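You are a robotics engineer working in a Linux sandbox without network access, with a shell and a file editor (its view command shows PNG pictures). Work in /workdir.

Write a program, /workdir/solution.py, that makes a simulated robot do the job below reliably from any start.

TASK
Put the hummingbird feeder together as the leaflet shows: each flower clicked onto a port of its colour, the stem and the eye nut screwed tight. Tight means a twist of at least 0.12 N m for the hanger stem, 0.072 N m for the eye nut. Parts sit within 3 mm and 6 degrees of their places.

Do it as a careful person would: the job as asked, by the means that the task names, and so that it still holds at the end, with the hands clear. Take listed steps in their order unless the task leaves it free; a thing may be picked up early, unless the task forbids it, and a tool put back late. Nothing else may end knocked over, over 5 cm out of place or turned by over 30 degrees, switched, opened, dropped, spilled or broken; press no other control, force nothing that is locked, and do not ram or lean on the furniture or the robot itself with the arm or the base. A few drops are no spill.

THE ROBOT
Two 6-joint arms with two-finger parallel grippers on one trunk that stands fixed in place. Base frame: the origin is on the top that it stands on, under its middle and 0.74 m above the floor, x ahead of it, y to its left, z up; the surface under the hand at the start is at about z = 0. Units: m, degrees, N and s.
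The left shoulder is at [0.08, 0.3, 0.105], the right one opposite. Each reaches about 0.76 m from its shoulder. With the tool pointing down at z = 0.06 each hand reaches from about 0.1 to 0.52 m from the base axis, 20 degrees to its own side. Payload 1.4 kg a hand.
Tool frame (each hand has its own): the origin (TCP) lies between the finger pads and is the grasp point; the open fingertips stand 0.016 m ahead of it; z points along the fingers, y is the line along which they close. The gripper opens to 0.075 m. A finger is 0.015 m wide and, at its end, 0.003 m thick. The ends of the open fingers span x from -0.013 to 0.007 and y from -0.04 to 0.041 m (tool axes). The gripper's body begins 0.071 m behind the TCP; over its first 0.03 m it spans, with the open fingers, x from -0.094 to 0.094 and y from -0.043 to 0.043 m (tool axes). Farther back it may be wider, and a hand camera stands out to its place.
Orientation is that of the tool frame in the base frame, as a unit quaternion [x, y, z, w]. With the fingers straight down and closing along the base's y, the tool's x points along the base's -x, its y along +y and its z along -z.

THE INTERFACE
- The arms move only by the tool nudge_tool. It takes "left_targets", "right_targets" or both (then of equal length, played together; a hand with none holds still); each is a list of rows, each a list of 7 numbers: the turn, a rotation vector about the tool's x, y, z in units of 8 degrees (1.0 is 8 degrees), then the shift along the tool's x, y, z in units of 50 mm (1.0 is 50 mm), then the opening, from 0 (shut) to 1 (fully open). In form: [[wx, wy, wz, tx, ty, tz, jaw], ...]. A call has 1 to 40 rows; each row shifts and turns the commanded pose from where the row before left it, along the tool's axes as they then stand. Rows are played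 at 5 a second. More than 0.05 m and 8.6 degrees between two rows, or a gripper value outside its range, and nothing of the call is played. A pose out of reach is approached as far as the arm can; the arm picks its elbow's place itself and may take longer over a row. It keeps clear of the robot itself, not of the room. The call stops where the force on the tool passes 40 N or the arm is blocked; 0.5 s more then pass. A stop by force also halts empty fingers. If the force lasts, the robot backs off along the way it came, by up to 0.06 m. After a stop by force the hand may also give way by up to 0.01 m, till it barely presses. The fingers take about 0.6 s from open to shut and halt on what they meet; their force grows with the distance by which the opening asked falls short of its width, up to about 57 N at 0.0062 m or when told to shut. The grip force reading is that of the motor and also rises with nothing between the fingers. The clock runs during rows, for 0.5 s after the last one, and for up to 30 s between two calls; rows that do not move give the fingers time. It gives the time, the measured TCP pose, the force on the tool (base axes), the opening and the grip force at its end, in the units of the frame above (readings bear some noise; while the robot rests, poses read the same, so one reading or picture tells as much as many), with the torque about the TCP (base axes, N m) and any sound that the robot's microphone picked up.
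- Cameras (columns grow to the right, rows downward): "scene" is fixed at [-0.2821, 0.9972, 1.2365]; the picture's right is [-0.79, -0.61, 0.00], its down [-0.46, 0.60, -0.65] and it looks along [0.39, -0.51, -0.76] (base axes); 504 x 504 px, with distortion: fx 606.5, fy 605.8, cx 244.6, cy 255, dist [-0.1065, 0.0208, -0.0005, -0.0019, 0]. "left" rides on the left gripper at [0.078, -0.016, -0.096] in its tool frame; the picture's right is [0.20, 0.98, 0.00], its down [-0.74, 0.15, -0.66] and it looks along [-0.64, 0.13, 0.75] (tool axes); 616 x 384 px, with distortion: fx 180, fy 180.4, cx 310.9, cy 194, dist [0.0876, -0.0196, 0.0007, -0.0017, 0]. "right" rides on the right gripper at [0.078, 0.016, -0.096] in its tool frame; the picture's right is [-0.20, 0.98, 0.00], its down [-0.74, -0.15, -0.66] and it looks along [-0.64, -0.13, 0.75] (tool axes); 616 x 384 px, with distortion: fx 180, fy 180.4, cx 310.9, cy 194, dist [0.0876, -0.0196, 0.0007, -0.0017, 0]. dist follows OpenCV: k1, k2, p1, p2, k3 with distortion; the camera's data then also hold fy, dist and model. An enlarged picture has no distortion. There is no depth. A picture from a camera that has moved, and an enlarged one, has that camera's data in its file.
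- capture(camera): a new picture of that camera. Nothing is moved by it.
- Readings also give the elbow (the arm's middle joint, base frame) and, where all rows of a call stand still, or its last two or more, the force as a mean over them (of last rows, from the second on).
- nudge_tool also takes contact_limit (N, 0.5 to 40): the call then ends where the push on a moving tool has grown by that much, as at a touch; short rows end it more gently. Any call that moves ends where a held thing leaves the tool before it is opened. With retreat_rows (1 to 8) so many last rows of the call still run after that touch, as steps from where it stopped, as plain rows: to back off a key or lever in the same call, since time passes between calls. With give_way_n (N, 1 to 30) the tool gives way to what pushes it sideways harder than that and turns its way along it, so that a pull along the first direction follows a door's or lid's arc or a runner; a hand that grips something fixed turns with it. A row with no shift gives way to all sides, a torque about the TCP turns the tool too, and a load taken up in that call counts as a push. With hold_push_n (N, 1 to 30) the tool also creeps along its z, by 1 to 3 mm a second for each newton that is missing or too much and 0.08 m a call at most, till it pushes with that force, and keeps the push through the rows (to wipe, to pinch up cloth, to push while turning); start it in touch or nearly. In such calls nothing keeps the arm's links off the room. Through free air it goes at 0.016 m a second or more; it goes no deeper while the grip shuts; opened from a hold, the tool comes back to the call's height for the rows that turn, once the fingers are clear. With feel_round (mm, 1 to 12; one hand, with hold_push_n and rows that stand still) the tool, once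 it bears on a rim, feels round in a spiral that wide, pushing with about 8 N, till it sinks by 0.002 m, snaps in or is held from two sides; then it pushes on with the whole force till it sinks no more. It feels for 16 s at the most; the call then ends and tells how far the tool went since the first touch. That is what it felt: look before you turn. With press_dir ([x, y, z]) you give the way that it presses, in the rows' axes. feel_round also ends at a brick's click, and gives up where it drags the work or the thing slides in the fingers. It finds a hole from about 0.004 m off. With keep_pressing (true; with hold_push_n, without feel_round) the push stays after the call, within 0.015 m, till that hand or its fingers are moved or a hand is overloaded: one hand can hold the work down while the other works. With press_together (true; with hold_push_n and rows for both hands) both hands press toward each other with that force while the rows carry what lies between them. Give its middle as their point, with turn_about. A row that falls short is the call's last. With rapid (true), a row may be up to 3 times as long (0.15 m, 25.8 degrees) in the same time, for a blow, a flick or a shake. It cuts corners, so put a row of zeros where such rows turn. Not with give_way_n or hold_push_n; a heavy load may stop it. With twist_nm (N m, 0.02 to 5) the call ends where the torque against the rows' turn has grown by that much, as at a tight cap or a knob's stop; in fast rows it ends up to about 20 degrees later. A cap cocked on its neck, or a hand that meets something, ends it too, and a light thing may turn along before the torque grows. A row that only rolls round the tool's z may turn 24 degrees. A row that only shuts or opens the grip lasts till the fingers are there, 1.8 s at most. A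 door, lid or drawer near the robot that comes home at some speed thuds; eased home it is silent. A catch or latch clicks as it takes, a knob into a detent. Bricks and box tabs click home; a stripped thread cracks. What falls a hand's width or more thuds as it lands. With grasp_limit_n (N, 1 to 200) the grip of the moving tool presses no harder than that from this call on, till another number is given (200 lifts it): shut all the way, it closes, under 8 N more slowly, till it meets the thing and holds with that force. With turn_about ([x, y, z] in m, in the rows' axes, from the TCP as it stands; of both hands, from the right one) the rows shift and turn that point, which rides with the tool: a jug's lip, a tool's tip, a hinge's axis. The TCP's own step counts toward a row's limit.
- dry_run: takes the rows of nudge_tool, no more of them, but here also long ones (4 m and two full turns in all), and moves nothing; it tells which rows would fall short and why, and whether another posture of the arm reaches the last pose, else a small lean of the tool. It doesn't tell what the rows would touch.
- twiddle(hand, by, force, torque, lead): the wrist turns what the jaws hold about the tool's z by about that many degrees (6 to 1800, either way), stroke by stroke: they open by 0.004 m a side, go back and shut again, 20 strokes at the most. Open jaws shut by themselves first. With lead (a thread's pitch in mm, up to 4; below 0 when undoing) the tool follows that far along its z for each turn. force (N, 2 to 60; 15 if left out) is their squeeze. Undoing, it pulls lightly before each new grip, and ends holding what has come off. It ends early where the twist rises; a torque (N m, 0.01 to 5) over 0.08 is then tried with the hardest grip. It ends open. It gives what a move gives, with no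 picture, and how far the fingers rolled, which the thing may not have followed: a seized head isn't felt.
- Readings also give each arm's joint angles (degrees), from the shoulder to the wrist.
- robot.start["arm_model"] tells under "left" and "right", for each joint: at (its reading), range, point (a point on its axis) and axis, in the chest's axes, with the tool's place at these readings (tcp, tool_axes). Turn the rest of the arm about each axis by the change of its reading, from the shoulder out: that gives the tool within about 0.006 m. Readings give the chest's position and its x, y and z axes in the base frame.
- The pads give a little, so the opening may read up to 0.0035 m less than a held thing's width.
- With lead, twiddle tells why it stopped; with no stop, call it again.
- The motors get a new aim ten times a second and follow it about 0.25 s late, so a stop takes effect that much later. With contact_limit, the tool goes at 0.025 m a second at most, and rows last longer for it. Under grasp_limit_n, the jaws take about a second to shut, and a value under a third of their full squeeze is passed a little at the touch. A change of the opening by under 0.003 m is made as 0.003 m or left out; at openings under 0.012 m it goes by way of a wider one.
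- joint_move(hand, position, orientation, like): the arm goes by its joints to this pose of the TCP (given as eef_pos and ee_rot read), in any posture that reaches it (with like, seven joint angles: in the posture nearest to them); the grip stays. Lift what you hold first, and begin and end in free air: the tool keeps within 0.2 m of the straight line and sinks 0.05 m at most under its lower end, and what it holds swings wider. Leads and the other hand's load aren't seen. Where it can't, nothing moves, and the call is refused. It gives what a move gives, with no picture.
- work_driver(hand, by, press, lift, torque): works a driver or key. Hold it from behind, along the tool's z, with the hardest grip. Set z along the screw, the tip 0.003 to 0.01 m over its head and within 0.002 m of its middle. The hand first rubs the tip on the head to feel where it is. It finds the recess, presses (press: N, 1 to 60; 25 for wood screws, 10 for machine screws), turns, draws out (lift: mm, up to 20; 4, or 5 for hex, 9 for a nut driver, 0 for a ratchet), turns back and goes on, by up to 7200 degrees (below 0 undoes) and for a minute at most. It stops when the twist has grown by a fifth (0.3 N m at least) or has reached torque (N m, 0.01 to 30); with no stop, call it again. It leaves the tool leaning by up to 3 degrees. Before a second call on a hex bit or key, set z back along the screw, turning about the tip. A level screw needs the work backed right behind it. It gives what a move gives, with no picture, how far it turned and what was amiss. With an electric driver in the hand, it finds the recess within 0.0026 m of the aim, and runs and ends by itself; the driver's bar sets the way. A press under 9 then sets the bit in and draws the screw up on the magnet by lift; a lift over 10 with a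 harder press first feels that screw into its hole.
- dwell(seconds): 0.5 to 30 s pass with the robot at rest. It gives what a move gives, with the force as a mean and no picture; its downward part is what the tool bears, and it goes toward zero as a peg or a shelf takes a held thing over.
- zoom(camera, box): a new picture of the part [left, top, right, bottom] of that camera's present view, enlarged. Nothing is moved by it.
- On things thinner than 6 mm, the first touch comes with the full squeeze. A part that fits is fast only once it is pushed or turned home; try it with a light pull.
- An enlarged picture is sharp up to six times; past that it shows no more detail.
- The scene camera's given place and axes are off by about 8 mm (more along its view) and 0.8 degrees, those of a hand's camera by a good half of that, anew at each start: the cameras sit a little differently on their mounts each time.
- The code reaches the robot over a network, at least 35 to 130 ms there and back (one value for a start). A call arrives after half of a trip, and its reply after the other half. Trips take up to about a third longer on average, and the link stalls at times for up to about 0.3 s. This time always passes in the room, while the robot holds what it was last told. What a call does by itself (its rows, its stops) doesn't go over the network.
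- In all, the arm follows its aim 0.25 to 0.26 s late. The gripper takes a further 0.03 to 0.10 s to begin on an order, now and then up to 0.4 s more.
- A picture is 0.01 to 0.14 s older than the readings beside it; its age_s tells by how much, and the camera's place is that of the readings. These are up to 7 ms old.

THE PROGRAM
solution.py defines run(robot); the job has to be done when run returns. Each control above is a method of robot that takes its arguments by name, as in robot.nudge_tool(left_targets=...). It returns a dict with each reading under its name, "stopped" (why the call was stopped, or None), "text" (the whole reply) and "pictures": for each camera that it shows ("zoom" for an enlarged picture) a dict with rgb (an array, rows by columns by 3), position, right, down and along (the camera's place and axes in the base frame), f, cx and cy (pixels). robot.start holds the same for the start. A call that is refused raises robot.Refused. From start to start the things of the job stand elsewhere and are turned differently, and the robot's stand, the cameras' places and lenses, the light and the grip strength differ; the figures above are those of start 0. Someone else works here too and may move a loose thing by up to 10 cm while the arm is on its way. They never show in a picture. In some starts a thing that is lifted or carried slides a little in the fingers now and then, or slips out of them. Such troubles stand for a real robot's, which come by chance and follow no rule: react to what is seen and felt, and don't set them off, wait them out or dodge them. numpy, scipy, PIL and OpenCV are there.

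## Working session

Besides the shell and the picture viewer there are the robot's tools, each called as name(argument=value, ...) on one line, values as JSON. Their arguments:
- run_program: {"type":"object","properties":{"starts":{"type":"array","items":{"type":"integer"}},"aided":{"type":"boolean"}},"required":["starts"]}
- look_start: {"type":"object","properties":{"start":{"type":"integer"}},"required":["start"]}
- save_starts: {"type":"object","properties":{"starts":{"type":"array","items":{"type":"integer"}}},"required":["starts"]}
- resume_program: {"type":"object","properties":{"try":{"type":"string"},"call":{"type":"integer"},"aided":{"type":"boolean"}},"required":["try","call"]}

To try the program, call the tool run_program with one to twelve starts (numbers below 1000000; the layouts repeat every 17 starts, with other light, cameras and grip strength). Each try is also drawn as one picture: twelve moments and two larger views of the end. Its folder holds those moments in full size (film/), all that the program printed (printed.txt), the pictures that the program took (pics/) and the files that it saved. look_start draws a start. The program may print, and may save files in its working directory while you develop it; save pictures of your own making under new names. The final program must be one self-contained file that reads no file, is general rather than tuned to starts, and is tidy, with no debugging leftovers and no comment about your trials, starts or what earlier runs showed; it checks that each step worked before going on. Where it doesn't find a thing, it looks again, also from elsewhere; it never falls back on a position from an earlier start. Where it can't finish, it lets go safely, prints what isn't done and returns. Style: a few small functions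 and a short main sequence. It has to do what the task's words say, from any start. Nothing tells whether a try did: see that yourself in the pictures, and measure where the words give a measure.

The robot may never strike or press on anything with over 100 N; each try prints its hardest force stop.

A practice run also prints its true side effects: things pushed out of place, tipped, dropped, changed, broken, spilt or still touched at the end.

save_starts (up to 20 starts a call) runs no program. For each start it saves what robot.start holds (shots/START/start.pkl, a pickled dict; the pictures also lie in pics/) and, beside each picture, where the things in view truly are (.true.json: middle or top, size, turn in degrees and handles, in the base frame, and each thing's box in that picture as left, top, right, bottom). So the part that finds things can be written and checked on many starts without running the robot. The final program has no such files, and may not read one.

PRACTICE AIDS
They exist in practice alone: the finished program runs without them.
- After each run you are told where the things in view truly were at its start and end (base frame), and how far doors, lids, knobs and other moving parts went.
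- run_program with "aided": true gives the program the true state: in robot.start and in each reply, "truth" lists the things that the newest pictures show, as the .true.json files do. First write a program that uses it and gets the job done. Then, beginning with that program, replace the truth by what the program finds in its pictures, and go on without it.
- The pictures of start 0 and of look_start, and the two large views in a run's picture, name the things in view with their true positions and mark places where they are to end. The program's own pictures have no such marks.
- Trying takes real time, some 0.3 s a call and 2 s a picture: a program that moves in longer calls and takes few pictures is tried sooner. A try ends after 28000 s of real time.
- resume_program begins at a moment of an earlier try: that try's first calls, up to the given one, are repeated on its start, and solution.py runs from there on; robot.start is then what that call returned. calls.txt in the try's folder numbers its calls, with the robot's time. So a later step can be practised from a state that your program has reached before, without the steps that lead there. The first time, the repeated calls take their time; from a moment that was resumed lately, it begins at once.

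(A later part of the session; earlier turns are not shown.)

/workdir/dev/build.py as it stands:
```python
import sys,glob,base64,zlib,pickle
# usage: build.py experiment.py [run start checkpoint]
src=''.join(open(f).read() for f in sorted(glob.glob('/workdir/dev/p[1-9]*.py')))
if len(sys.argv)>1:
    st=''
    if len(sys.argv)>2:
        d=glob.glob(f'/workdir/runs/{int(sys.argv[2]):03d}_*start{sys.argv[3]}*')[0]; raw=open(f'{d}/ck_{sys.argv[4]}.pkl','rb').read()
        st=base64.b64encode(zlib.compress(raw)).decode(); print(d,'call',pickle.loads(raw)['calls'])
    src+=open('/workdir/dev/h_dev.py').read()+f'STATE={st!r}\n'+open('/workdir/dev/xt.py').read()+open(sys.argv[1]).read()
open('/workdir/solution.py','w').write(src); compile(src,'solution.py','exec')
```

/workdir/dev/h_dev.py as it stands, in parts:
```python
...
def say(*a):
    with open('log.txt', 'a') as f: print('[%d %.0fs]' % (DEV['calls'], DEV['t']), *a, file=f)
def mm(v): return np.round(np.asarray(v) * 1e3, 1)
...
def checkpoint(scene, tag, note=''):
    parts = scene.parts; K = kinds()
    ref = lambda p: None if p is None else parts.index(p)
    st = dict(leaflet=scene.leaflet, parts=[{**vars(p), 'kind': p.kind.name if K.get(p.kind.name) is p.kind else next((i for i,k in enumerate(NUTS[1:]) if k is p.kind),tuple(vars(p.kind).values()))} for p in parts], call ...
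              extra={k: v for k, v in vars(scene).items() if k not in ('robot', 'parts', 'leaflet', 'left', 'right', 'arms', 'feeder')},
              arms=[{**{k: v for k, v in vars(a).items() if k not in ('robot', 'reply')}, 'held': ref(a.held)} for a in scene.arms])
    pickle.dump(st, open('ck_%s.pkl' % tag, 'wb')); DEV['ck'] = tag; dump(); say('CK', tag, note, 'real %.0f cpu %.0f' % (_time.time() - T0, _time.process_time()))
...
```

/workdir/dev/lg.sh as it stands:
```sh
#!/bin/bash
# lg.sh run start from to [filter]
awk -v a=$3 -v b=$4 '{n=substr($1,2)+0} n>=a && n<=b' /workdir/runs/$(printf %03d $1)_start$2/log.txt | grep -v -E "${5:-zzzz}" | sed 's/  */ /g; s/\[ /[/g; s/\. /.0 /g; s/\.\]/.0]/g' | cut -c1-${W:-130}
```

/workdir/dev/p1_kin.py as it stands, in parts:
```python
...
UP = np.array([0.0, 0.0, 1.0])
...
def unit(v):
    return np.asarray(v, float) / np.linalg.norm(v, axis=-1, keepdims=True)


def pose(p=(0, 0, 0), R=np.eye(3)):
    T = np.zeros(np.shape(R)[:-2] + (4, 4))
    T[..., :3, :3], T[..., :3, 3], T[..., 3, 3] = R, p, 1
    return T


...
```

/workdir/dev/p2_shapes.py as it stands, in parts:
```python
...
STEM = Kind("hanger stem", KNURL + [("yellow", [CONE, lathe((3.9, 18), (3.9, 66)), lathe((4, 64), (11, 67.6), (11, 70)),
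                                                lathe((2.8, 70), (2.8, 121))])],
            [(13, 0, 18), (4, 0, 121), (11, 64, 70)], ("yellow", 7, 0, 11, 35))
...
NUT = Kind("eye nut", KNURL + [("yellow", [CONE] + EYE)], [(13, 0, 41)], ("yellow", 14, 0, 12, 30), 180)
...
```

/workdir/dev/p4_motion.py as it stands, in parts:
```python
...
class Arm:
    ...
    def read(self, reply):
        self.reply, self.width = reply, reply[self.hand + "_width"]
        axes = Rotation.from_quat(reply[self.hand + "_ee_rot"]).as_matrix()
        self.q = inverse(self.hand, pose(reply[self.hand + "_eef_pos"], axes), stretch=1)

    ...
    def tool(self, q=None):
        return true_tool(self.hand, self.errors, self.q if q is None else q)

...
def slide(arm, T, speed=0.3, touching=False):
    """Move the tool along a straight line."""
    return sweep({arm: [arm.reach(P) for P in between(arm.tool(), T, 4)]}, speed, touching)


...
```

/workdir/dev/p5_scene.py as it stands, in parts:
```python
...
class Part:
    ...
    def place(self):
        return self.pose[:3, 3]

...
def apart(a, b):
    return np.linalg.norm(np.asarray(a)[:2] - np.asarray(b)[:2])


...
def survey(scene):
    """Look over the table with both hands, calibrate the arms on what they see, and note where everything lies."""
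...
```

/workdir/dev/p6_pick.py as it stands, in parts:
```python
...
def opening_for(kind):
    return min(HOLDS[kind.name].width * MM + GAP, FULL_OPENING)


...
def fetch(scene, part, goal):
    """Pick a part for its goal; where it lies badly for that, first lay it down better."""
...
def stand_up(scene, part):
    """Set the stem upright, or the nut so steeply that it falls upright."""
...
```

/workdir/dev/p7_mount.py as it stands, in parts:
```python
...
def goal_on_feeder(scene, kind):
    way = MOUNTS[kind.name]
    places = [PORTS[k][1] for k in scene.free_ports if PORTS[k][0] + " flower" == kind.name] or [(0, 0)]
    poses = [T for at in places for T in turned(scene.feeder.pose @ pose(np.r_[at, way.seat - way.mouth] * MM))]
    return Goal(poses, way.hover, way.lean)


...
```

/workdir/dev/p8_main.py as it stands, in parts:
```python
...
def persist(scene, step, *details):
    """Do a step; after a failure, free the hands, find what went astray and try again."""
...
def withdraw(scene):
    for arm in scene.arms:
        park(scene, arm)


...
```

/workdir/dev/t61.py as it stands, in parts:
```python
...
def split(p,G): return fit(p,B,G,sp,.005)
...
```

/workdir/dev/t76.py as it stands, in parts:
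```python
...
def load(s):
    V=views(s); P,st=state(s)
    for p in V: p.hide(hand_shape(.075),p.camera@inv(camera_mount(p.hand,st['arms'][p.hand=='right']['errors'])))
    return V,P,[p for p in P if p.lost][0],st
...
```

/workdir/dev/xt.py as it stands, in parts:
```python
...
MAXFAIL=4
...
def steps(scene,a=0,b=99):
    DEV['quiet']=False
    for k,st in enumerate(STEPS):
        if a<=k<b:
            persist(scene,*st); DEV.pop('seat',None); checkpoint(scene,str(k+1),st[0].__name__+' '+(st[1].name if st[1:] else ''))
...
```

run_program(starts=[141,142,143,144,145,146,147,148,149,150,151,152])

```text
start 141: the program ran to its end; ended at 1020 s after 804 calls; force stops 1, the hardest at 40 N; side effects: none; picture: runs/036_start141/film.png
truly, at the start (base frame, m): nectar basin middle [0.257, 0.265, 0.042], turned -97.0 degrees; perch ring middle [0.136, 0.527, 0.006], turned 65.0 degrees; feeder cover middle [0.185, 0.057, 0.011], turned -103.0 degrees; sealing ring middle [0.031, 0.749, 0.004], turned -169.0 degrees; rain guard middle [0.522, 0.183, 0.014], turned 138.0 degrees; ant moat middle [0.454, 0.007, 0.013], turned 89.0 degrees; yellow feeding flower middle [0.304, -0.275, 0.006], turned 73.0 degrees; white feeding flower middle [0.252, -0.17, 0.006], turned -89.0 degrees; white feeding flower middle [0.259, -0.081, 0.006], turned -89.0 degrees; yellow feeding flower middle [0.141, -0.117, 0.006], turned 165.0 degrees; white feeding flower middle [0.419, -0.205, 0.006], turned 9.0 degrees; hanger stem middle [0.322, 0.574, 0.061], turned -96.0 degrees; eye nut middle [0.387, 0.729, 0.013], turned -171.0 degrees; leaflet middle [0.558, 0.52, 0.133], turned -89.0 degrees; notched upright middle [0.315, -0.665, 0.043],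 turned -82.0 degrees; green treat drum middle [0.205, -0.675, 0.019], turned -83.0 degrees
truly, at the end (base frame, m): nectar basin middle [0.262, 0.095, 0.042], turned 102.0 degrees; perch ring middle [0.264, 0.094, 0.036], turned -169.0 degrees; feeder cover middle [0.263, 0.095, 0.053], turned 152.0 degrees; rain guard middle [0.263, 0.095, 0.142], turned -16.0 degrees; ant moat middle [0.263, 0.096, 0.169], turned -21.0 degrees; white feeding flower middle [0.238, 0.048, 0.054], turned -164.0 degrees; yellow feeding flower middle [0.21, 0.093, 0.054], turned -80.0 degrees; white feeding flower middle [0.235, 0.14, 0.054], turned 147.0 degrees; white feeding flower middle [0.316, 0.097, 0.054], turned -60.0 degrees; hanger stem middle [0.262, 0.095, 0.132], turned 16.0 degrees; eye nut middle [0.262, 0.095, 0.202], turned 143.0 degrees; notched upright middle [0.315, -0.665, 0.043], turned -82.0 degrees; green treat drum middle [0.205, -0.675, 0.019], turned -83.0 degrees; notched upright middle [0.315, -0.74, 0.043], turned -96.0 degrees; treat cup middle [0.085, -0.72, 0.018], turned -90.0 degrees; leaflet middle [0.558, 0.52, 0.133], turned -89.0 degrees
last CK 17 fails 3 real 2432 cpu 61 rss 167

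start 142: the program ran to its end; ended at 1122 s after 897 calls; force stops 0; side effects: none; picture: runs/036_start142/film.png
truly, at the start (base frame, m): nectar basin middle [0.243, -0.113, 0.042], turned -169.0 degrees; perch ring middle [0.305, 0.149, 0.006], turned -169.0 degrees; feeder cover middle [0.224, -0.349, 0.011], turned -103.0 degrees; sealing ring middle [0.07, 0.049, 0.004], turned -76.0 degrees; rain guard middle [0.422, -0.28, 0.014], turned -91.0 degrees; ant moat middle [0.556, -0.466, 0.013], turned 136.0 degrees; yellow feeding flower middle [0.208, -0.51, 0.006], turned -169.0 degrees; white feeding flower middle [0.354, -0.42, 0.006], turned 2.0 degrees; yellow feeding flower middle [0.239, -0.604, 0.006], turned -29.0 degrees; white feeding flower middle [0.423, -0.433, 0.006], turned -144.0 degrees; yellow feeding flower middle [0.596, -0.221, 0.006], turned -34.0 degrees; white feeding flower middle [0.438, -0.085, 0.006], turned -121.0 degrees; hanger stem middle [0.342, 0.315, 0.061], turned -96.0 degrees; eye nut middle [0.048, 0.136, 0.013], turned 145.0 degrees; leaflet middle [0.626, 0.071, 0.133], turned -88.0 degrees
truly, at the end (base frame, m): nectar basin middle [0.238, 0.03, 0.042], turned 179.0 degrees; perch ring middle [0.239, 0.03, 0.036], turned -173.0 degrees; feeder cover middle [0.238, 0.031, 0.053], turned -32.0 degrees; rain guard middle [0.239, 0.03, 0.142], turned -44.0 degrees; ant moat middle [0.238, 0.031, 0.169], turned -154.0 degrees; yellow feeding flower middle [0.213, 0.078, 0.054], turned -19.0 degrees; white feeding flower middle [0.185, 0.033, 0.054], turned 76.0 degrees; yellow feeding flower middle [0.291, 0.029, 0.054], turned 65.0 degrees; yellow feeding flower middle [0.209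, -0.014, 0.054], turned -35.0 degrees; hanger stem middle [0.238, 0.03, 0.132], turned 147.0 degrees; eye nut middle [0.238, 0.03, 0.202], turned 93.0 degrees
last CK 17 fails 1 real 2533 cpu 66 rss 167

start 143: the program ran to its end; ended at 987 s after 847 calls; force stops 0; side effects: none; picture: runs/036_start143/film.png
truly, at the start (base frame, m): nectar basin middle [0.175, -0.111, 0.042], turned -91.0 degrees; perch ring middle [0.29, 0.176, 0.006], turned 2.0 degrees; feeder cover middle [0.269, -0.325, 0.011], turned 97.0 degrees; sealing ring middle [0.146, 0.215, 0.004], turned 148.0 degrees; rain guard middle [0.445, -0.234, 0.014], turned -96.0 degrees; ant moat middle [0.547, -0.392, 0.013], turned -11.0 degrees; yellow feeding flower middle [0.112, -0.536, 0.006], turned -24.0 degrees; white feeding flower middle [0.122, -0.394, 0.006], turned -13.0 degrees; yellow feeding flower middle [0.232, -0.509, 0.006], turned -81.0 degrees; white feeding flower middle [0.56, -0.227, 0.006], turned 47.0 degrees; yellow feeding flower middle [0.339, -0.508, 0.006], turned 154.0 degrees; white feeding flower middle [0.405, -0.462, 0.006], turned -52.0 degrees; hanger stem middle [0.248, 0.346, 0.061], turned -122.0 degrees; eye nut middle [0.125, 0.116, 0.013], turned -149.0 degrees; leaflet middle [0.584, 0.073, 0.133], turned -99.0 degrees
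truly, at the end (base frame, m): nectar basin middle [0.231, -0.028, 0.042], turned -87.0 degrees; perch ring middle [0.232, -0.028, 0.036], turned -1.0 degrees; feeder cover middle [0.23, -0.028, 0.053], turned -179.0 degrees; rain guard middle [0.232, -0.027, 0.142], turned -48.0 degrees; ant moat middle [0.232, -0.028, 0.169], turned 95.0 degrees; yellow feeding flower middle [0.277, -0.054, 0.054], turned 118.0 degrees; white feeding flower middle [0.231, -0.081, 0.054], turned 9.0 degrees; white feeding flower middle [0.184, -0.002, 0.054], turned 101.0 degrees; yellow feeding flower middle [0.185, -0.055, 0.054], turned -127.0 degrees; eye nut middle [0.231, -0.028, 0.202], turned -113.0 degrees
last CK 17 fails 2 real 2455 cpu 59 rss 167

start 144: the program ran to its end; ended at 1132 s after 968 calls; force stops 0; side effects: none; picture: runs/036_start144/film.png
truly, at the start (base frame, m): nectar basin middle [0.324, 0.216, 0.042], turned -106.0 degrees; perch ring middle [0.206, 0.494, 0.006], turned -4.0 degrees; feeder cover middle [0.204, -0.026, 0.011], turned 130.0 degrees; sealing ring middle [0.282, 0.725, 0.004], turned 33.0 degrees; rain guard middle [0.591, 0.073, 0.014], turned -134.0 degrees; ant moat middle [0.337, -0.304, 0.013], turned -46.0 degrees; white feeding flower middle [0.404, 0.032, 0.006], turned 149.0 degrees; yellow feeding flower middle [0.164, -0.178, 0.006], turned 5.0 degrees; yellow feeding flower middle [0.55, -0.043, 0.006], turned 83.0 degrees; white feeding flower middle [0.478, -0.061, 0.006], turned -112.0 degrees; hanger stem middle [0.391, 0.586, 0.061], turned -53.0 degrees; eye nut middle [0.343, 0.682, 0.013], turned -147.0 degrees; leaflet middle [0.624, 0.444, 0.133], turned -89.0 degrees;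 notched upright middle [0.365, -0.715, 0.043], turned -82.0 degrees
truly, at the end (base frame, m): nectar basin middle [0.245, 0.02, 0.042], turned -164.0 degrees; perch ring middle [0.245, 0.019, 0.036], turned -144.0 degrees; feeder cover middle [0.246, 0.02, 0.053], turned 137.0 degrees; rain guard middle [0.246, 0.019, 0.142], turned 176.0 degrees; ant moat middle [0.245, 0.02, 0.169], turned 20.0 degrees; yellow feeding flower middle [0.282, 0.059, 0.054], turned 118.0 degrees; white feeding flower middle [0.23, 0.071, 0.054], turned 109.0 degrees; white feeding flower middle [0.297, 0.008, 0.054], turned -35.0 degrees; yellow feeding flower middle [0.261, -0.03, 0.054], turned 38.0 degrees; white feeding flower middle [0.21, -0.018, 0.054], turned -99.0 degrees; hanger stem middle [0.245, 0.02, 0.132], turned 179.0 degrees; eye nut middle [0.245, 0.02, 0.202], turned -19.0 degrees; green treat drum middle [0.255, -0.725, 0.019], turned -83.0 degrees; notched upright middle [0.365, -0.715, 0.043], turned -82.0 degrees; treat cup middle [0.135, -0.77, 0.018], turned -90.0 degrees; notched upright middle [0.365, -0.79, 0.043], turned -96.0 degrees
last CK 17 fails 0 real 2854 cpu 100 rss 195

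start 145: the program ran to its end; ended at 1064 s after 764 calls; force stops 1, the hardest at 40 N; side effects: none; picture: runs/036_start145/film.png
truly, at the start (base frame, m): nectar basin middle [0.304, -0.192, 0.042], turned -92.0 degrees; perch ring middle [0.26, 0.026, 0.006], turned 83.0 degrees; feeder cover middle [0.294, -0.401, 0.011], turned -76.0 degrees; sealing ring middle [0.176, 0.238, 0.004], turned 22.0 degrees; rain guard middle [0.524, -0.335, 0.014], turned 99.0 degrees; ant moat middle [0.469, -0.53, 0.013], turned 43.0 degrees; yellow feeding flower middle [0.129, -0.469, 0.006], turned -29.0 degrees; white feeding flower middle [0.315, -0.61, 0.006], turned -117.0 degrees; yellow feeding flower middle [0.394, -0.613, 0.006], turned 153.0 degrees; white feeding flower middle [0.027, -0.61, 0.006], turned 121.0 degrees; yellow feeding flower middle [0.303, -0.542, 0.006], turned -93.0 degrees; white feeding flower middle [0.122, -0.619, 0.006], turned 170.0 degrees; hanger stem middle [0.487, 0.229, 0.061], turned -56.0 degrees; eye nut middle [0.277, 0.287, 0.013], turned -5.0 degrees; leaflet middle [0.63, 0.039, 0.133], turned -87.0 degrees
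truly, at the end (base frame, m): nectar basin middle [0.237, 0.037, 0.042], turned 77.0 degrees; perch ring middle [0.236, 0.036, 0.036], turned -140.0 degrees; feeder cover middle [0.237, 0.036, 0.053], turned 138.0 degrees; rain guard middle [0.236, 0.036, 0.142], turned -87.0 degrees; ant moat middle [0.238, 0.037, 0.169], turned -94.0 degrees; white feeding flower middle [0.288, 0.025, 0.054], turned 41.0 degrees; yellow feeding flower middle [0.185, 0.047, 0.054], turned 9.0 degrees; yellow feeding flower middle [0.253, -0.014, 0.054], turned 122.0 degrees; white feeding flower middle [0.201, -0.003, 0.054], turned 70.0 degrees; hanger stem middle [0.237, 0.037, 0.132], turned -47.0 degrees; eye nut middle [0.237, 0.037, 0.202], turned 107.0 degrees
last CK 17 fails 0 real 2631 cpu 84 rss 195

start 146: the program ran to its end; ended at 992 s after 761 calls; force stops 0; side effects: none; picture: runs/036_start146/film.png
truly, at the start (base frame, m): nectar basin middle [0.262, 0.205, 0.042], turned -78.0 degrees; perch ring middle [0.353, 0.449, 0.006], turned 89.0 degrees; feeder cover middle [0.162, -0.01, 0.011], turned 164.0 degrees; sealing ring middle [0.064, 0.458, 0.004], turned 47.0 degrees; rain guard middle [0.451, 0.094, 0.014], turned -170.0 degrees; ant moat middle [0.517, -0.073, 0.013], turned 41.0 degrees; yellow feeding flower middle [0.186, -0.252, 0.006], turned -49.0 degrees; white feeding flower middle [0.128, -0.147, 0.006], turned 161.0 degrees; yellow feeding flower middle [0.444, -0.178, 0.006], turned 127.0 degrees; white feeding flower middle [0.247, -0.154, 0.006], turned 95.0 degrees; yellow feeding flower middle [0.34, -0.28, 0.006], turned 80.0 degrees; white feeding flower middle [0.254, -0.204, 0.006], turned 21.0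 degrees; hanger stem middle [0.467, 0.587, 0.061], turned -74.0 degrees; eye nut middle [0.26, 0.6, 0.013], turned 61.0 degrees; leaflet middle [0.64, 0.389, 0.133], turned -90.0 degrees; notched upright middle [0.365, -0.715, 0.043], turned -82.0 degrees
truly, at the end (base frame, m): nectar basin middle [0.233, 0.019, 0.042], turned -120.0 degrees; perch ring middle [0.232, 0.018, 0.036], turned -11.0 degrees; feeder cover middle [0.232, 0.019, 0.053], turned 169.0 degrees; rain guard middle [0.233, 0.019, 0.142], turned 153.0 degrees; ant moat middle [0.233, 0.019, 0.169], turned 101.0 degrees; yellow feeding flower middle [0.272, -0.016, 0.054], turned 25.0 degrees; white feeding flower middle [0.192, 0.053, 0.054], turned -154.0 degrees; yellow feeding flower middle [0.182, 0.001, 0.054], turned 142.0 degrees; white feeding flower middle [0.222, -0.033, 0.054], turned 70.0 degrees; yellow feeding flower middle [0.242, 0.071, 0.054], turned -131.0 degrees; white feeding flower middle [0.282, 0.036, 0.054], turned 57.0 degrees; hanger stem middle [0.233, 0.019, 0.132], turned 170.0 degrees; eye nut middle [0.233, 0.019, 0.202], turned 10.0 degrees; green treat drum middle [0.255, -0.725, 0.019], turned -83.0 degrees; notched upright middle [0.365, -0.715, 0.043], turned -82.0 degrees; treat cup middle [0.135, -0.77, 0.018], turned -90.0 degrees
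last CK 17 fails 0 real 2489 cpu 88 rss 196

start 147: the program ran to its end; ended at 1005 s after 766 calls; force stops 0; side effects: none; picture: runs/036_start147/film.png
truly, at the start (base frame, m): nectar basin middle [0.27, -0.088, 0.042], turned -74.0 degrees; perch ring middle [0.289, 0.192, 0.006], turned -57.0 degrees; feeder cover middle [0.302, -0.322, 0.011], turned -166.0 degrees; sealing ring middle [0.379, 0.397, 0.004], turned 32.0 degrees; rain guard middle [0.495, -0.226, 0.014], turned -151.0 degrees; ant moat middle [0.563, -0.379, 0.013], turned 56.0 degrees; yellow feeding flower middle [0.121, -0.185, 0.006], turned -72.0 degrees; white feeding flower middle [0.266, -0.462, 0.006], turned -41.0 degrees; yellow feeding flower middle [0.256, -0.546, 0.006], turned -150.0 degrees; white feeding flower middle [0.206, -0.6, 0.006], turned 64.0 degrees; yellow feeding flower middle [0.473, -0.515, 0.006], turned -167.0 degrees; white feeding flower middle [0.051, -0.452, 0.006], turned -24.0 degrees; hanger stem middle [0.29, 0.369, 0.061], turned -72.0 degrees; eye nut middle [0.476, 0.159, 0.013], turned 132.0 degrees; leaflet middle [0.625, 0.092, 0.133], turned -91.0 degrees
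truly, at the end (base frame, m): nectar basin middle [0.25, 0.018, 0.042], turned -27.0 degrees; perch ring middle [0.251, 0.019, 0.036], turned 15.0 degrees; feeder cover middle [0.251, 0.019, 0.053], turned -84.0 degrees; sealing ring middle [0.251, 0.019, 0.068], turned -120.0 degrees; rain guard middle [0.251, 0.018, 0.142], turned -99.0 degrees; ant moat middle [0.25, 0.017, 0.169], turned -164.0 degrees; yellow feeding flower middle [0.198, 0.013, 0.054], turned -70.0 degrees; white feeding flower middle [0.229, -0.03, 0.054], turned 32.0 degrees; yellow feeding flower middle [0.282, -0.025, 0.054], turned -79.0 degrees; white feeding flower middle [0.304, 0.024, 0.054], turned 176.0 degrees; white feeding flower middle [0.22, 0.062, 0.054], turned -168.0 degrees; hanger stem middle [0.25, 0.018, 0.132], turned 172.0 degrees; eye nut middle [0.25, 0.018, 0.202], turned -8.0 degrees
last CK 17 fails 1 real 2370 cpu 54 rss 167

start 148: the program ran to its end; ended at 908 s after 702 calls; force stops 1, the hardest at 40 N; side effects: none; picture: runs/036_start148/film.png
truly, at the start (base frame, m): nectar basin middle [0.255, -0.001, 0.042], turned -175.0 degrees; perch ring middle [0.317, 0.245, 0.006], turned 171.0 degrees; feeder cover middle [0.259, -0.203, 0.011], turned -173.0 degrees; sealing ring middle [0.272, 0.476, 0.004], turned -14.0 degrees; rain guard middle [0.462, -0.134, 0.014], turned -155.0 degrees; ant moat middle [0.266, -0.405, 0.013], turned -117.0 degrees; yellow feeding flower middle [0.166, -0.403, 0.006], turned 158.0 degrees; white feeding flower middle [0.176, -0.351, 0.006], turned 109.0 degrees; yellow feeding flower middle [0.463, -0.277, 0.006], turned 107.0 degrees; white feeding flower middle [0.536, -0.425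, 0.006], turned 153.0 degrees; yellow feeding flower middle [0.571, -0.339, 0.006], turned -66.0 degrees; white feeding flower middle [0.388, -0.333, 0.006], turned -42.0 degrees; hanger stem middle [0.254, 0.432, 0.061], turned -83.0 degrees; eye nut middle [0.172, 0.537, 0.013], turned -134.0 degrees; leaflet middle [0.599, 0.249, 0.133], turned -90.0 degrees
truly, at the end (base frame, m): nectar basin middle [0.251, -0.006, 0.042], turned 177.0 degrees; perch ring middle [0.251, -0.007, 0.036], turned 121.0 degrees; feeder cover middle [0.251, -0.005, 0.053], turned -117.0 degrees; sealing ring middle [0.251, -0.005, 0.068], turned 93.0 degrees; rain guard middle [0.251, -0.005, 0.142], turned -117.0 degrees; ant moat middle [0.251, -0.006, 0.169], turned 28.0 degrees; yellow feeding flower middle [0.204, 0.019, 0.054], turned -45.0 degrees; white feeding flower middle [0.299, -0.029, 0.054], turned -137.0 degrees; white feeding flower middle [0.249, 0.048, 0.054], turned -125.0 degrees; white feeding flower middle [0.207, -0.034, 0.054], turned 20.0 degrees; hanger stem middle [0.251, -0.006, 0.132], turned 149.0 degrees; eye nut middle [0.251, -0.006, 0.202], turned -9.0 degrees; leaflet middle [0.599, 0.249, 0.133], turned -90.0 degrees
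last CK 17 fails 1 real 2196 cpu 49 rss 167

start 149: the program ran to its end; ended at 993 s after 749 calls; force stops 0; side effects: none; picture: runs/036_start149/film.png
truly, at the start (base frame, m): nectar basin middle [0.305, -0.193, 0.042], turned -100.0 degrees; perch ring middle [0.331, 0.079, 0.006], turned -85.0 degrees; feeder cover middle [0.331, -0.415, 0.011], turned 90.0 degrees; sealing ring middle [0.073, 0.052, 0.004], turned 75.0 degrees; rain guard middle [0.577, -0.472, 0.014], turned -117.0 degrees; ant moat middle [0.298, -0.56, 0.013], turned -34.0 degrees; yellow feeding flower middle [0.168, -0.621, 0.006], turned 97.0 degrees; white feeding flower middle [0.415, -0.583, 0.006], turned -149.0 degrees; yellow feeding flower middle [0.245, -0.64, 0.006], turned 13.0 degrees; white feeding flower middle [0.178, -0.437, 0.006], turned -60.0 degrees; yellow feeding flower middle [0.019, -0.43, 0.006], turned 49.0 degrees; white feeding flower middle [0.535, -0.259, 0.006], turned 112.0 degrees; hanger stem middle [0.36, 0.244, 0.061], turned -67.0 degrees; eye nut middle [0.265, 0.258, 0.013], turned -80.0 degrees; leaflet middle [0.601, 0.017, 0.133], turned -96.0 degrees
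truly, at the end (base frame, m): nectar basin middle [0.257, 0.017, 0.042], turned -14.0 degrees; perch ring middle [0.256, 0.016, 0.036], turned 10.0 degrees; feeder cover middle [0.256, 0.017, 0.053], turned -151.0 degrees; rain guard middle [0.257, 0.017, 0.142], turned -23.0 degrees; ant moat middle [0.257, 0.017, 0.169], turned 87.0 degrees; yellow feeding flower middle [0.309, 0.016, 0.054], turned -69.0 degrees; yellow feeding flower middle [0.23, 0.063, 0.054], turned 77.0 degrees; white feeding flower middle [0.282, -0.03, 0.054], turned 66.0 degrees; yellow feeding flower middle [0.229, -0.029, 0.054], turned -51.0 degrees; hanger stem middle [0.257, 0.017, 0.132], turned -128.0 degrees; eye nut middle [0.257, 0.017, 0.202], turned -165.0 degrees
last CK 17 fails 2 real 2388 cpu 52 rss 166

start 150: the program ran to its end; ended at 1020 s after 948 calls; force stops 0; side effects: none; picture: runs/036_start150/film.png
truly, at the start (base frame, m): nectar basin middle [0.238, 0.277, 0.042], turned 93.0 degrees; perch ring middle [0.284, 0.498, 0.006], turned -85.0 degrees; feeder cover middle [0.236, 0.03, 0.011], turned -125.0 degrees; sealing ring middle [0.283, 0.771, 0.004], turned -117.0 degrees; rain guard middle [0.52, 0.136, 0.014], turned 26.0 degrees; ant moat middle [0.249, -0.223, 0.013], turned 153.0 degrees; yellow feeding flower middle [0.279, -0.121, 0.006], turned -152.0 degrees; white feeding flower middle [0.137, -0.118, 0.006], turned -119.0 degrees; yellow feeding flower middle [0.161, -0.233, 0.006], turned 67.0 degrees; white feeding flower middle [0.385, 0.055, 0.006], turned -104.0 degrees; yellow feeding flower middle [0.027, -0.159, 0.006], turned -4.0 degrees; white feeding flower middle [-0.001, 0.082, 0.006], turned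 -77.0 degrees; hanger stem middle [0.251, 0.681, 0.061], turned -103.0 degrees; eye nut middle [0.029, 0.645, 0.013], turned 165.0 degrees; leaflet middle [0.54, 0.486, 0.133], turned -95.0 degrees; notched upright middle [0.315, -0.665, 0.043], turned -82.0 degrees
truly, at the end (base frame, m): nectar basin middle [0.23, 0.042, 0.042], turned 17.0 degrees; perch ring middle [0.23, 0.043, 0.036], turned 157.0 degrees; feeder cover middle [0.231, 0.042, 0.053], turned -164.0 degrees; rain guard middle [0.231, 0.041, 0.142], turned -46.0 degrees; ant moat middle [0.23, 0.041, 0.169], turned -174.0 degrees; yellow feeding flower middle [0.194, 0.004, 0.054], turned -118.0 degrees; white feeding flower middle [0.179, 0.055, 0.054], turned 140.0 degrees; yellow feeding flower middle [0.216, 0.093, 0.054], turned 158.0 degrees; white feeding flower middle [0.267, 0.08, 0.054], turned 161.0 degrees; eye nut middle [0.23, 0.042, 0.202], turned -26.0 degrees; green treat drum middle [0.205, -0.675, 0.019], turned -83.0 degrees; notched upright middle [0.315, -0.665, 0.043], turned -82.0 degrees; leaflet middle [0.54, 0.486, 0.133], turned -95.0 degrees; notched upright middle [0.315, -0.74, 0.043], turned -96.0 degrees; treat cup middle [0.085, -0.72, 0.018], turned -90.0 degrees; purple treat drum middle [0.205, -0.8, 0.019], turned -95.0 degrees
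last CK 17 fails 1 real 2612 cpu 84 rss 167

start 151: the program ran to its end; ended at 985 s after 802 calls; force stops 1, the hardest at 40 N; side effects: none; picture: runs/036_start151/film.png
truly, at the start (base frame, m): nectar basin middle [0.23, -0.025, 0.042], turned -87.0 degrees; perch ring middle [0.317, 0.209, 0.006], turned -81.0 degrees; feeder cover middle [0.235, -0.25, 0.011], turned -70.0 degrees; sealing ring middle [0.333, 0.415, 0.004], turned -29.0 degrees; rain guard middle [0.4, -0.185, 0.014], turned -90.0 degrees; ant moat middle [0.205, -0.45, 0.013], turned 101.0 degrees; yellow feeding flower middle [0.4, -0.294, 0.006], turned 7.0 degrees; white feeding flower middle [0.37, -0.415, 0.006], turned -107.0 degrees; yellow feeding flower middle [0.384, -0.47, 0.006], turned 99.0 degrees; white feeding flower middle [0.031, -0.15, 0.006], turned -171.0 degrees; yellow feeding flower middle [0.268, -0.395, 0.006], turned -174.0 degrees; white feeding flower middle [0.033, -0.421, 0.006], turned -48.0 degrees; hanger stem middle [0.345, 0.367, 0.061], turned -64.0 degrees; leaflet middle [0.577, 0.059, 0.133], turned -91.0 degrees
truly, at the end (base frame, m): nectar basin middle [0.243, 0.024, 0.042], turned -97.0 degrees; perch ring middle [0.242, 0.025, 0.036], turned -118.0 degrees; feeder cover middle [0.242, 0.025, 0.053], turned -15.0 degrees; sealing ring middle [0.242, 0.024, 0.068], turned -121.0 degrees; rain guard middle [0.243, 0.024, 0.142], turned -56.0 degrees; ant moat middle [0.243, 0.023, 0.169], turned -132.0 degrees; yellow feeding flower middle [0.229, -0.027, 0.054], turned 94.0 degrees; white feeding flower middle [0.191, 0.011, 0.054], turned -11.0 degrees; yellow feeding flower middle [0.294, 0.038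, 0.054], turned -155.0 degrees; white feeding flower middle [0.28, -0.013, 0.054], turned 157.0 degrees; yellow feeding flower middle [0.205, 0.062, 0.054], turned -42.0 degrees; white feeding flower middle [0.256, 0.076, 0.054], turned -138.0 degrees; hanger stem middle [0.243, 0.024, 0.132], turned -153.0 degrees; eye nut middle [0.243, 0.024, 0.202], turned -17.0 degrees
last CK 17 fails 2 real 2590 cpu 58 rss 167

start 152: the program ran to its end; ended at 1028 s after 779 calls; force stops 0; side effects: none; picture: runs/036_start152/film.png
truly, at the start (base frame, m): nectar basin middle [0.295, -0.231, 0.042], turned -93.0 degrees; perch ring middle [0.232, 0.038, 0.006], turned -86.0 degrees; feeder cover middle [0.275, -0.438, 0.011], turned -101.0 degrees; sealing ring middle [0.307, 0.211, 0.004], turned -177.0 degrees; rain guard middle [0.488, -0.405, 0.014], turned 91.0 degrees; ant moat middle [0.097, -0.514, 0.013], turned 172.0 degrees; yellow feeding flower middle [0.148, -0.437, 0.006], turned -156.0 degrees; white feeding flower middle [0.546, -0.508, 0.006], turned -138.0 degrees; yellow feeding flower middle [0.326, -0.581, 0.006], turned -99.0 degrees; white feeding flower middle [0.052, -0.706, 0.006], turned 106.0 degrees; yellow feeding flower middle [0.105, -0.64, 0.006], turned 105.0 degrees; white feeding flower middle [0.441, -0.576, 0.006], turned 98.0 degrees; hanger stem middle [0.434, 0.17, 0.061], turned -57.0 degrees; eye nut middle [0.127, 0.197, 0.013], turned -111.0 degrees; leaflet middle [0.562, -0.095, 0.133], turned -95.0 degrees
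truly, at the end (base frame, m): nectar basin middle [0.25, 0.021, 0.042], turned -84.0 degrees; perch ring middle [0.249, 0.02, 0.036], turned -105.0 degrees; feeder cover middle [0.25, 0.021, 0.053], turned -44.0 degrees; sealing ring middle [0.25, 0.022, 0.068], turned 117.0 degrees; rain guard middle [0.249, 0.021, 0.142], turned 146.0 degrees; ant moat middle [0.249, 0.021, 0.169], turned -51.0 degrees; yellow feeding flower middle [0.214, -0.017, 0.054], turned -59.0 degrees; white feeding flower middle [0.199, 0.034, 0.054], turned 103.0 degrees; yellow feeding flower middle [0.236, 0.072, 0.054], turned -40.0 degrees; white feeding flower middle [0.265, -0.03, 0.054], turned -103.0 degrees; yellow feeding flower middle [0.302, 0.008, 0.054], turned 117.0 degrees; white feeding flower middle [0.287, 0.059, 0.054], turned 176.0 degrees; hanger stem middle [0.25, 0.021, 0.132], turned -153.0 degrees; eye nut middle [0.25, 0.021, 0.202], turned -157.0 degrees
last CK 17 fails 2 real 2472 cpu 93 rss 195
```

```bash
cd /workdir/dev; cp clean_035.py ../solution.py; for s in $(seq 141 152); do echo "== $s: $(grep -h FAILED ../runs/036_start$s/log.txt | sed 's/FAILED: the//' | tr '\n' ';' | cut -c1-250)"; done; for s in 141 145 148 151; do grep -h -B4 -A2 "passed its limit" ../runs/036_start$s/log.txt | cut -c1-170; echo; done
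```

```text
== 141: [414 482s]  hanger stem slipped out of the fingers;[615 762s]  lying nut is not as it was left;[631 782s]  tipped nut is not as it was left;
== 142: [687 839s] FAILED: out of the right arm's reach;
== 143: [107 135s]  basin slipped out of the fingers;[652 720s]  ant moat is not as it was left;
== 144: 
== 145: 
== 146: 
== 147: [40 63s]  perch ring is not as it was left;
== 148: [330 389s]  sealing ring slipped out of the fingers;
== 149: [241 303s]  white flower was not caught;[245 304s]  white flower is not as it was left;
== 150: [210 227s]  yellow flower is not reached by the fingers;
== 151: [77 101s]  cover slipped out of the fingers;[221 258s]  white flower is not as it was left;
== 152: [619 807s]  eye nut is not as it was left;[632 824s]  eye nut is not as it was left;
[267 311s] creep [-0.1 -0.1 10. ] tilt [ 0.1 -0. ] F [0.7, -0.2, 1.1]
[267 311s] aligned [-0.1 -0.1 10. ] tilt [ 0.1 -0. ] F [0.7, -0.2, 1.1]
[268 313s] tap [-0.5 -0.4  6.9] tilt [0.  0.1] F [0.6, -0.8, 7.5]
[269 315s] press 9 [-0.9 -0.1  3.6] tilt [0.1 0.2] F [0.4, -0.8, 13.7]
[270 316s]   ~ nudge_tool stopped in row 4 (left hand): the force on the tool passed its limit at 40 N (the readings are from after the stop); the commanded pose is now t
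[270 316s] press 16 [-0.8 -0.5  1. ] tilt [0.1 0.1] F [0.2, -0.7, 2.4]
[271 317s] click True [-0.7 -0.5  1.2] tilt [0.1 0.1] F [0.1, -0.4, 0.6]

[242 324s] creep [-0.2  0.5  9.6] tilt [0.3 0.2] F [0.2, -2.5, 1.2]
[242 324s] aligned [-0.2  0.5  9.6] tilt [0.3 0.2] F [0.2, -2.5, 1.2]
[243 325s] tap [0.2 0.5 5.1] tilt [0.1 0.4] F [0.4, 0.4, 5.9]
[244 327s] press 9 [-0.6  0.8  0.9] tilt [0.3 0.4] F [2.3, 2.0, 15.0]
[245 328s]   ~ nudge_tool stopped in row 4 (right hand): the force on the tool passed its limit at 40 N (the readings are from after the stop); the commanded pose is now 
[245 328s] press 16 [ 0.1  0.3 -1.3] tilt [0.2 0.3] F [0.7, -0.4, 1.7]
[246 330s] click True [ 0.2  0.3 -1.2] tilt [0.2 0.3] F [0.8, 1.1, 1.3]

[142 174s] creep [-0.3 -0.   8.8] tilt [ 0.3 -0. ] F [0.3, 0.0, 1.9]
[142 174s] aligned [-0.3 -0.   8.8] tilt [ 0.3 -0. ] F [0.3, 0.0, 1.9]
[143 176s] tap [0.3 0.3 4.9] tilt [0. 0.] F [0.5, 0.1, 5.1]
[144 177s] press 9 [0.1 0.5 0.9] tilt [-0.1 -0.2] F [1.9, 3.6, 12.8]
[145 179s]   ~ nudge_tool stopped in row 4 (right hand): the force on the tool passed its limit at 40 N (the readings are from after the stop); the commanded pose is now 
[145 179s] press 16 [ 0.2  0.  -1.9] tilt [-0.1 -0. ] F [-0.3, 0.9, 2.6]
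[146 180s] click True [ 0.2  0.  -1.7] tilt [-0.1 -0. ] F [0.6, -0.4, 0.8]

[179 212s] creep [-0.6 -0.5  9.4] tilt [-0.2  0.2] F [0.6, -0.8, 1.7]
[179 212s] aligned [-0.6 -0.5  9.4] tilt [-0.2  0.2] F [0.6, -0.8, 1.7]
[180 214s] tap [-0.1 -0.2  5.9] tilt [-0.   0.3] F [0.5, 1.0, 5.9]
[181 215s] press 9 [0.  0.3 2.7] tilt [0.1 0.4] F [-0.6, -1.8, 12.5]
[182 217s]   ~ nudge_tool stopped in row 4 (right hand): the force on the tool passed its limit at 40 N (the readings are from after the stop); the commanded pose is now 
[182 217s] press 16 [-0.6 -0.5  0.1] tilt [0.2 0.3] F [0.2, 0.8, 3.0]
[183 218s] click True [-0.7 -0.6  0.3] tilt [0.4 0.3] F [1.2, 0.5, 0.2]
```

```bash
cd /workdir/dev; W=150 ./lg.sh 36 152 604 645 'creep\|held'; echo; W=150 ./lg.sh 36 141 612 640 'creep\|held'; echo; W=150 ./lg.sh 36 142 678 700 'creep\|held'; echo; W=150 ./lg.sh 36 149 232 250 'creep\|held'
```

```text
[605 790s] travel left [-68.0 -47.0 56.0 -31.0 16.0 42.0] lean 24
[606 790s] look lying nut True [125.5 197.4 -0.3] tilt [-0.9 -0.3]
[608 792s] look lying nut True [125.0 198.1 -0.5] tilt [-1.0 -0.7]
[613 797s] held 0.94 width 25.1 [10.7 1.1 15.7] tilt [-1.6 -2.1]
[613 797s] picked lying nut left [125.0 198.1] lean 23
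[615 801s] travel left [20.0 34.0 2.0 -13.0 -21.0 35.0] lean 33
[619 807s] look eye nut False [346.8 312.3 0.0 ] tilt [0.0 0.0]
[619 807s] FAILED: the eye nut is not as it was left
[621 811s] travel left [0.0 0.0 0.0 -6.0 0.0 -90.0] lean 3
[624 815s] travel left [0.0 0.0 0.0 -6.0 0.0 0.0] lean 2
[627 820s] travel left [0.0 0.0 0.0 -6.0 0.0 90.0] lean 3
[628 820s] FOUND eye nut [358.5 317.5 0.0 ]
[629 820s] grasp left [3.0 5.0 34.0 -57.0 -3.0 -14.0] 1 l16:10.0
[631 824s] travel left [3.0 2.0 27.0 -48.0 -3.0 -14.0] lean 16
[632 824s] look eye nut False [358.5 317.5 0.0 ] tilt [0.0 0.0]
[632 824s] FAILED: the eye nut is not as it was left
[634 827s] travel left [0.0 0.0 0.0 -6.0 0.0 -90.0] lean 3
[637 831s] travel left [0.0 0.0 0.0 -6.0 0.0 0.0] lean 3
[640 836s] travel left [0.0 0.0 0.0 -6.0 0.0 90.0] lean 3
[641 836s] FOUND eye nut [279.3 315.3 0.0 ]
[642 836s] grasp left [4.0 -13.0 50.0 -56.0 -4.0 -16.0] 1 l16:10.0
[644 840s] travel left [4.0 -16.0 43.0 -45.0 -4.0 -16.0] lean 16
[645 840s] look eye nut True [279.7 314.2 1.0 ] tilt [-0.1 0.1]

[615 762s] look tipped nut True [354.0 297.3 0.9] tilt [0.1 0.2]
[615 762s] FAILED: the lying nut is not as it was left
[615 762s] grasp None None 0
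[615 762s] no direct pick
[616 762s] grasp left [6.0 15.0 22.0 -38.0 -0.0 66.0] 1 l0:10.0
[618 767s] travel left [6.0 12.0 16.0 -29.0 -0.0 66.0] lean 0
[619 767s] look tipped nut True [348.6 295.2 0.4] tilt [-1.4 0.6]
[621 770s] look tipped nut True [348.1 295.1 1.5] tilt [0.3 -0.5]
[625 774s] held 0.18 width 22.6 [-0.1 7.3 23.1] tilt [0.4 -0.0 ]
[625 774s] picked tipped nut left [348.1 295.1] lean 0
[627 776s] travel left [2.0 14.0 16.0 -30.0 -0.0 30.0] lean 0
[631 782s] look tipped nut False [337.1 298.1 0.0 ] tilt [0.0 0.0]
[631 782s] FAILED: the tipped nut is not as it was left
[633 785s] travel left [0.0 0.0 0.0 -6.0 0.0 0.0] lean 6
[634 785s] FOUND lying nut [351.8 327.2 0.0 ]
[635 785s] grasp left [29.0 13.0 38.0 -48.0 -32.0 87.0] 1 l32:10.0
[637 790s] travel left [29.0 8.0 33.0 -39.0 -32.0 87.0] lean 32
[638 790s] look lying nut True [344.9 327.9 -1.1] tilt [3.1 -0.3]
[640 791s] look lying nut True [345.4 327.4 1.4] tilt [2.8 0.7]

[684 827s] grasp right [80.0 32.0 -0.0 -31.0 9.0 -112.0] 12 l0:3.8 l8:3.8 l8:-3.3 l0:-3.3 l16:-3.3 l8:-6.7 r16:-3.3 l8:-3.3 r8:-3.3 l16:-6.7 l24:-3.3 
[686 839s] travel right [80.0 30.0 -6.0 -22.0 9.0 -112.0] lean 7
[687 839s] look lying nut True [43.8 132.4 0.5] tilt [-0.8 -0.0 ]
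[687 839s] FAILED: out of the right arm's reach
[689 844s] travel right [-45.0 -10.0 8.0 -10.0 0.0 0.0] lean 16
[694 844s] grasp None None 2 l24:-10.0 l16:-6.7
[694 844s] no direct pick
[699 844s] grasp right [86.0 32.0 -3.0 -38.0 21.0 56.0] 5 l1:3.8 l7:3.8 l1:-6.7 l9:-3.3 r23:10.0

[232 291s] look white flower True [526.1 -255.7 4.2] tilt [-0.0 0.0]
[235 294s] look white flower True [526.5 -257.3 5.9] tilt [-0.0 0.0]
[236 296s] felt [529.0 -259.3 1.4] 6.1
[241 303s] FAILED: the white flower was not caught
[242 303s] grasp right [3.0 52.0 -37.0 -23.0 -4.0 -36.0] 1 r8:10.0
[244 304s] travel right [3.0 53.0 -48.0 -13.0 -4.0 -36.0] lean 8
[245 304s] look white flower False [529.0 -259.3 1.4] tilt [0.0 0.0]
[245 304s] FAILED: the white flower is not as it was left
[247 308s] travel right [0.0 0.0 0.0 -6.0 0.0 90.0] lean 5
[248 308s] FOUND white flower [400.6 -173.3 0.0 ]
[249 308s] grasp right [27.0 27.0 6.0 -34.0 1.0 70.0] 1 r0:10.0
```

```bash
cd /workdir/dev; cat > t81.py <<'E'
import glob,re,pickle,numpy as np
n=0
for d in sorted(glob.glob('/workdir/runs/0[23][0-9]_start*')):
    try: L=open(d+'/log.txt').read().split('\n')
    except: continue
    if int(d.split('/')[-1][:3]) in (31,32): continue
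    n+=1
    for i,l in enumerate(L):
        if 'slipped out' in l:
            c=int(l[1:].split()[0]); log=[e for e in pickle.load(open(d+'/dev.pkl','rb'))['log'] if e['n']<=c]
            e=log[-1]; h='left' if 'left_targets' in e['args'] else 'right'
            shut=max(k for k,x in enumerate(log) if 'grasp_limit_n' in x['args'])
            p0=np.array(log[shut]['r'][h+'_eef_pos']); p=np.array(e['r'][h+'_eef_pos'])
            nxt=next((x for x in L[i:] if 'FOUND' in x),'')
            print(d[-12:],l.split('the ')[1].split(' slip')[0],'moves since grip',len(log)-1-shut,'dt %.1f'%(e['r']['time_s']-log[shut]['r']['time_s']),'rise %.0f'%((p-p0)[2]*1e3),'dist %.0f'%(np.linalg.norm((p-p0)[:2])*1e3),nxt[10:60])
print(n)
E
python3 t81.py
```

```text
/023_start17 perch ring moves since grip 2 dt 3.6 rise 80 dist 71 FOUND perch ring [303.3 480.1   0.8]
/023_start21 eye nut moves since grip 2 dt 4.7 rise 81 dist 18 
/023_start30 eye nut moves since grip 3 dt 13.6 rise 103 dist 53 
/026_start62 cover moves since grip 19 dt 33.7 rise 37 dist 251 
/026_start65 basin moves since grip 2 dt 3.5 rise 21 dist 113  FOUND basin [257.1 242.2   0. ]
/027_start74 lying nut moves since grip 2 dt 3.9 rise 120 dist 94  FOUND eye nut [67.5 22.  -0. ]
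/027_start74 eye nut moves since grip 1 dt 1.6 rise 31 dist 3  FOUND tipped nut [ 308.6 -318.5   -0. ]
/029_start85 cover moves since grip 2 dt 2.4 rise 33 dist 1  FOUND cover [276.3 -79.4   0. ]
/029_start87 perch ring moves since grip 2 dt 4.3 rise 114 dist 94 
/029_start92 cover moves since grip 1 dt 1.8 rise 29 dist 5  FOUND cover [ 266.7 -325.1    0. ]
030_start106 ant moat moves since grip 2 dt 7.2 rise 212 dist 525  FOUND ant moat [ 410.7 -514.5   -0. ]
034_start119 lying nut moves since grip 2 dt 3.9 rise 65 dist 143  FOUND lying nut [350.4 620.3   0. ]
034_start120 eye nut moves since grip 1 dt 1.7 rise 30 dist 0  FOUND eye nut [ 355.5 -276.2    0. ]
034_start125 eye nut moves since grip 1 dt 1.5 rise 30 dist 2  FOUND eye nut [320.9 299.5   0. ]
034_start127 hanger stem moves since grip 1 dt 1.9 rise 23 dist 3  FOUND hanger stem [388.1 591.3   0. ]
036_start141 hanger stem moves since grip 1 dt 1.5 rise 31 dist 1  FOUND hanger stem [316.6 582.9   0. ]
036_start143 basin moves since grip 2 dt 3.9 rise 15 dist 136  FOUND basin [229.7 -25.6   0. ]
036_start148 sealing ring moves since grip 2 dt 4.3 rise 74 dist 72  FOUND sealing ring [295.7 471.7   0. ]
036_start151 cover moves since grip 2 dt 4.1 rise 77 dist 56 FOUND cover [ 254.1 -252.2    0. ]
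98
```

```bash
cd /workdir/dev; cat x13.py; for d in ../runs/03[12]_start*; do grep -l "lying stem" $d/log.txt; done
```

```text
V=2; MAXFAIL=3
import os
CASES=[(RING,15),(RING,45),(RING,80),(RING,125),(COVER,8),(MOAT,85),(COVER,60),(COVER,95),(COVER,135),(STEM,250),(GUARD,100),(STEM,201)]
def case(scene):
    x,y=scene.feeder.place[:2]
    L=[(.288,.194),(.258,-.185),(.274,.04),(.365,-.157),(.278,-.224),(.257,.265),(.243,-.113),(.175,-.111),(.324,.216),(.304,-.192),(.262,.205),(.295,-.231)]
    return CASES[int(np.argmin([apart((x,y),p) for p in L]))]
def drop(scene,kind,d,extra=0.0):
    part=scene.of(kind)[0]; goal=goal_on_feeder(scene,kind)
    arm=fetch(scene,part,goal); way=mount_of(arm)
    cost,T=best_end(scene,arm,part,arm.grip,goal)
    if kind in (GUARD,MOAT): T=lifted(T,-.09)
    T=pose(unit((part.source[:3,3]-T[:3,3])*(1,1,0))*d*MM)@lifted(T,way.hover+extra if d<150 or d==201 else 0)
    travel(scene,arm,arm.reach(T@inv(arm.grip)),.7)
    arm.held=None; set_jaws(arm,opening_for(kind)+.01); part.pose,part.lost=pose(arm.tool()[:3,3]*(1,1,0)),True
    say('DROPPED',kind.name,d,mm(T[:3,3])); print('dropped',kind.name,d)
    return part
def body(scene):
    survey(scene); checkpoint(scene,'0'); kind,d=case(scene)
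    if kind is not RING: steps(scene,0,1)
    if kind in (GUARD,MOAT): steps(scene,1,2)
    DEV['quiet']=False
    persist(scene,lambda sc: drop(sc,kind,d)); checkpoint(scene,'d')
    if kind is RING: steps(scene,0,1)
    elif kind is COVER: steps(scene,1,4 if d==60 else 2)
    else:
        def fix(sc):
            for p in sc.parts:
                if p.kind is LYING_STEM: stand_up(sc,p)
            relay(sc,sc.of(kind)[0],goal_on_feeder(sc,kind))
        persist(scene,fix)
    withdraw(scene); checkpoint(scene,'e')
../runs/032_start111/log.txt
```

```bash
cd /workdir/dev; cat > x15.py <<'E'
V=2; MAXFAIL=14
def find(scene,kind): return next(p for p in scene.parts if p.kind is kind or p.kind.standing[0] is kind)
def drop(scene,kind,rng):
    part=find(scene,kind)
    if part.kind is not kind: stand_up(scene,part)
    arm=fetch(scene,part,goal_on_feeder(scene,kind))
    way=unit((scene.feeder.place-part.place)*(1,1,0)); d=min(rng.uniform(.02,.1),max(0,apart(scene.feeder.place,part.place)-.24)); h=rng.uniform(.03,.09)
    slide(arm,pose(way*d*.4+UP*h*.7)@arm.tool(),.7)
    arm.held=None; arm.opening=opening_for(kind)
    slide(arm,pose(way*d*.6+UP*h*.3)@arm.tool(),.7)
    part.pose,part.lost=pose(arm.tool()[:3,3]*(1,1,0)),True
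    say('DROPPED',kind.name,mm(d),mm(h+.03),mm(arm.tool()[:3,3]))
def finish(scene,kind):
    part=find(scene,kind)
    if part.kind is not kind: stand_up(scene,part)
def body(scene):
    survey(scene); checkpoint(scene,'0'); rng=np.random.default_rng(int(abs(scene.feeder.place[1])*1e5))
    steps(scene,0,3)
    for k,kind in enumerate((STEM,STEM,NUT,NUT)):
        persist(scene,drop,kind,rng); checkpoint(scene,'d%d'%k)
        persist(scene,finish,kind); checkpoint(scene,'f%d'%k)
    withdraw(scene); checkpoint(scene,'e')
E
python3 build.py x15.py
```

```text
(no output)
```

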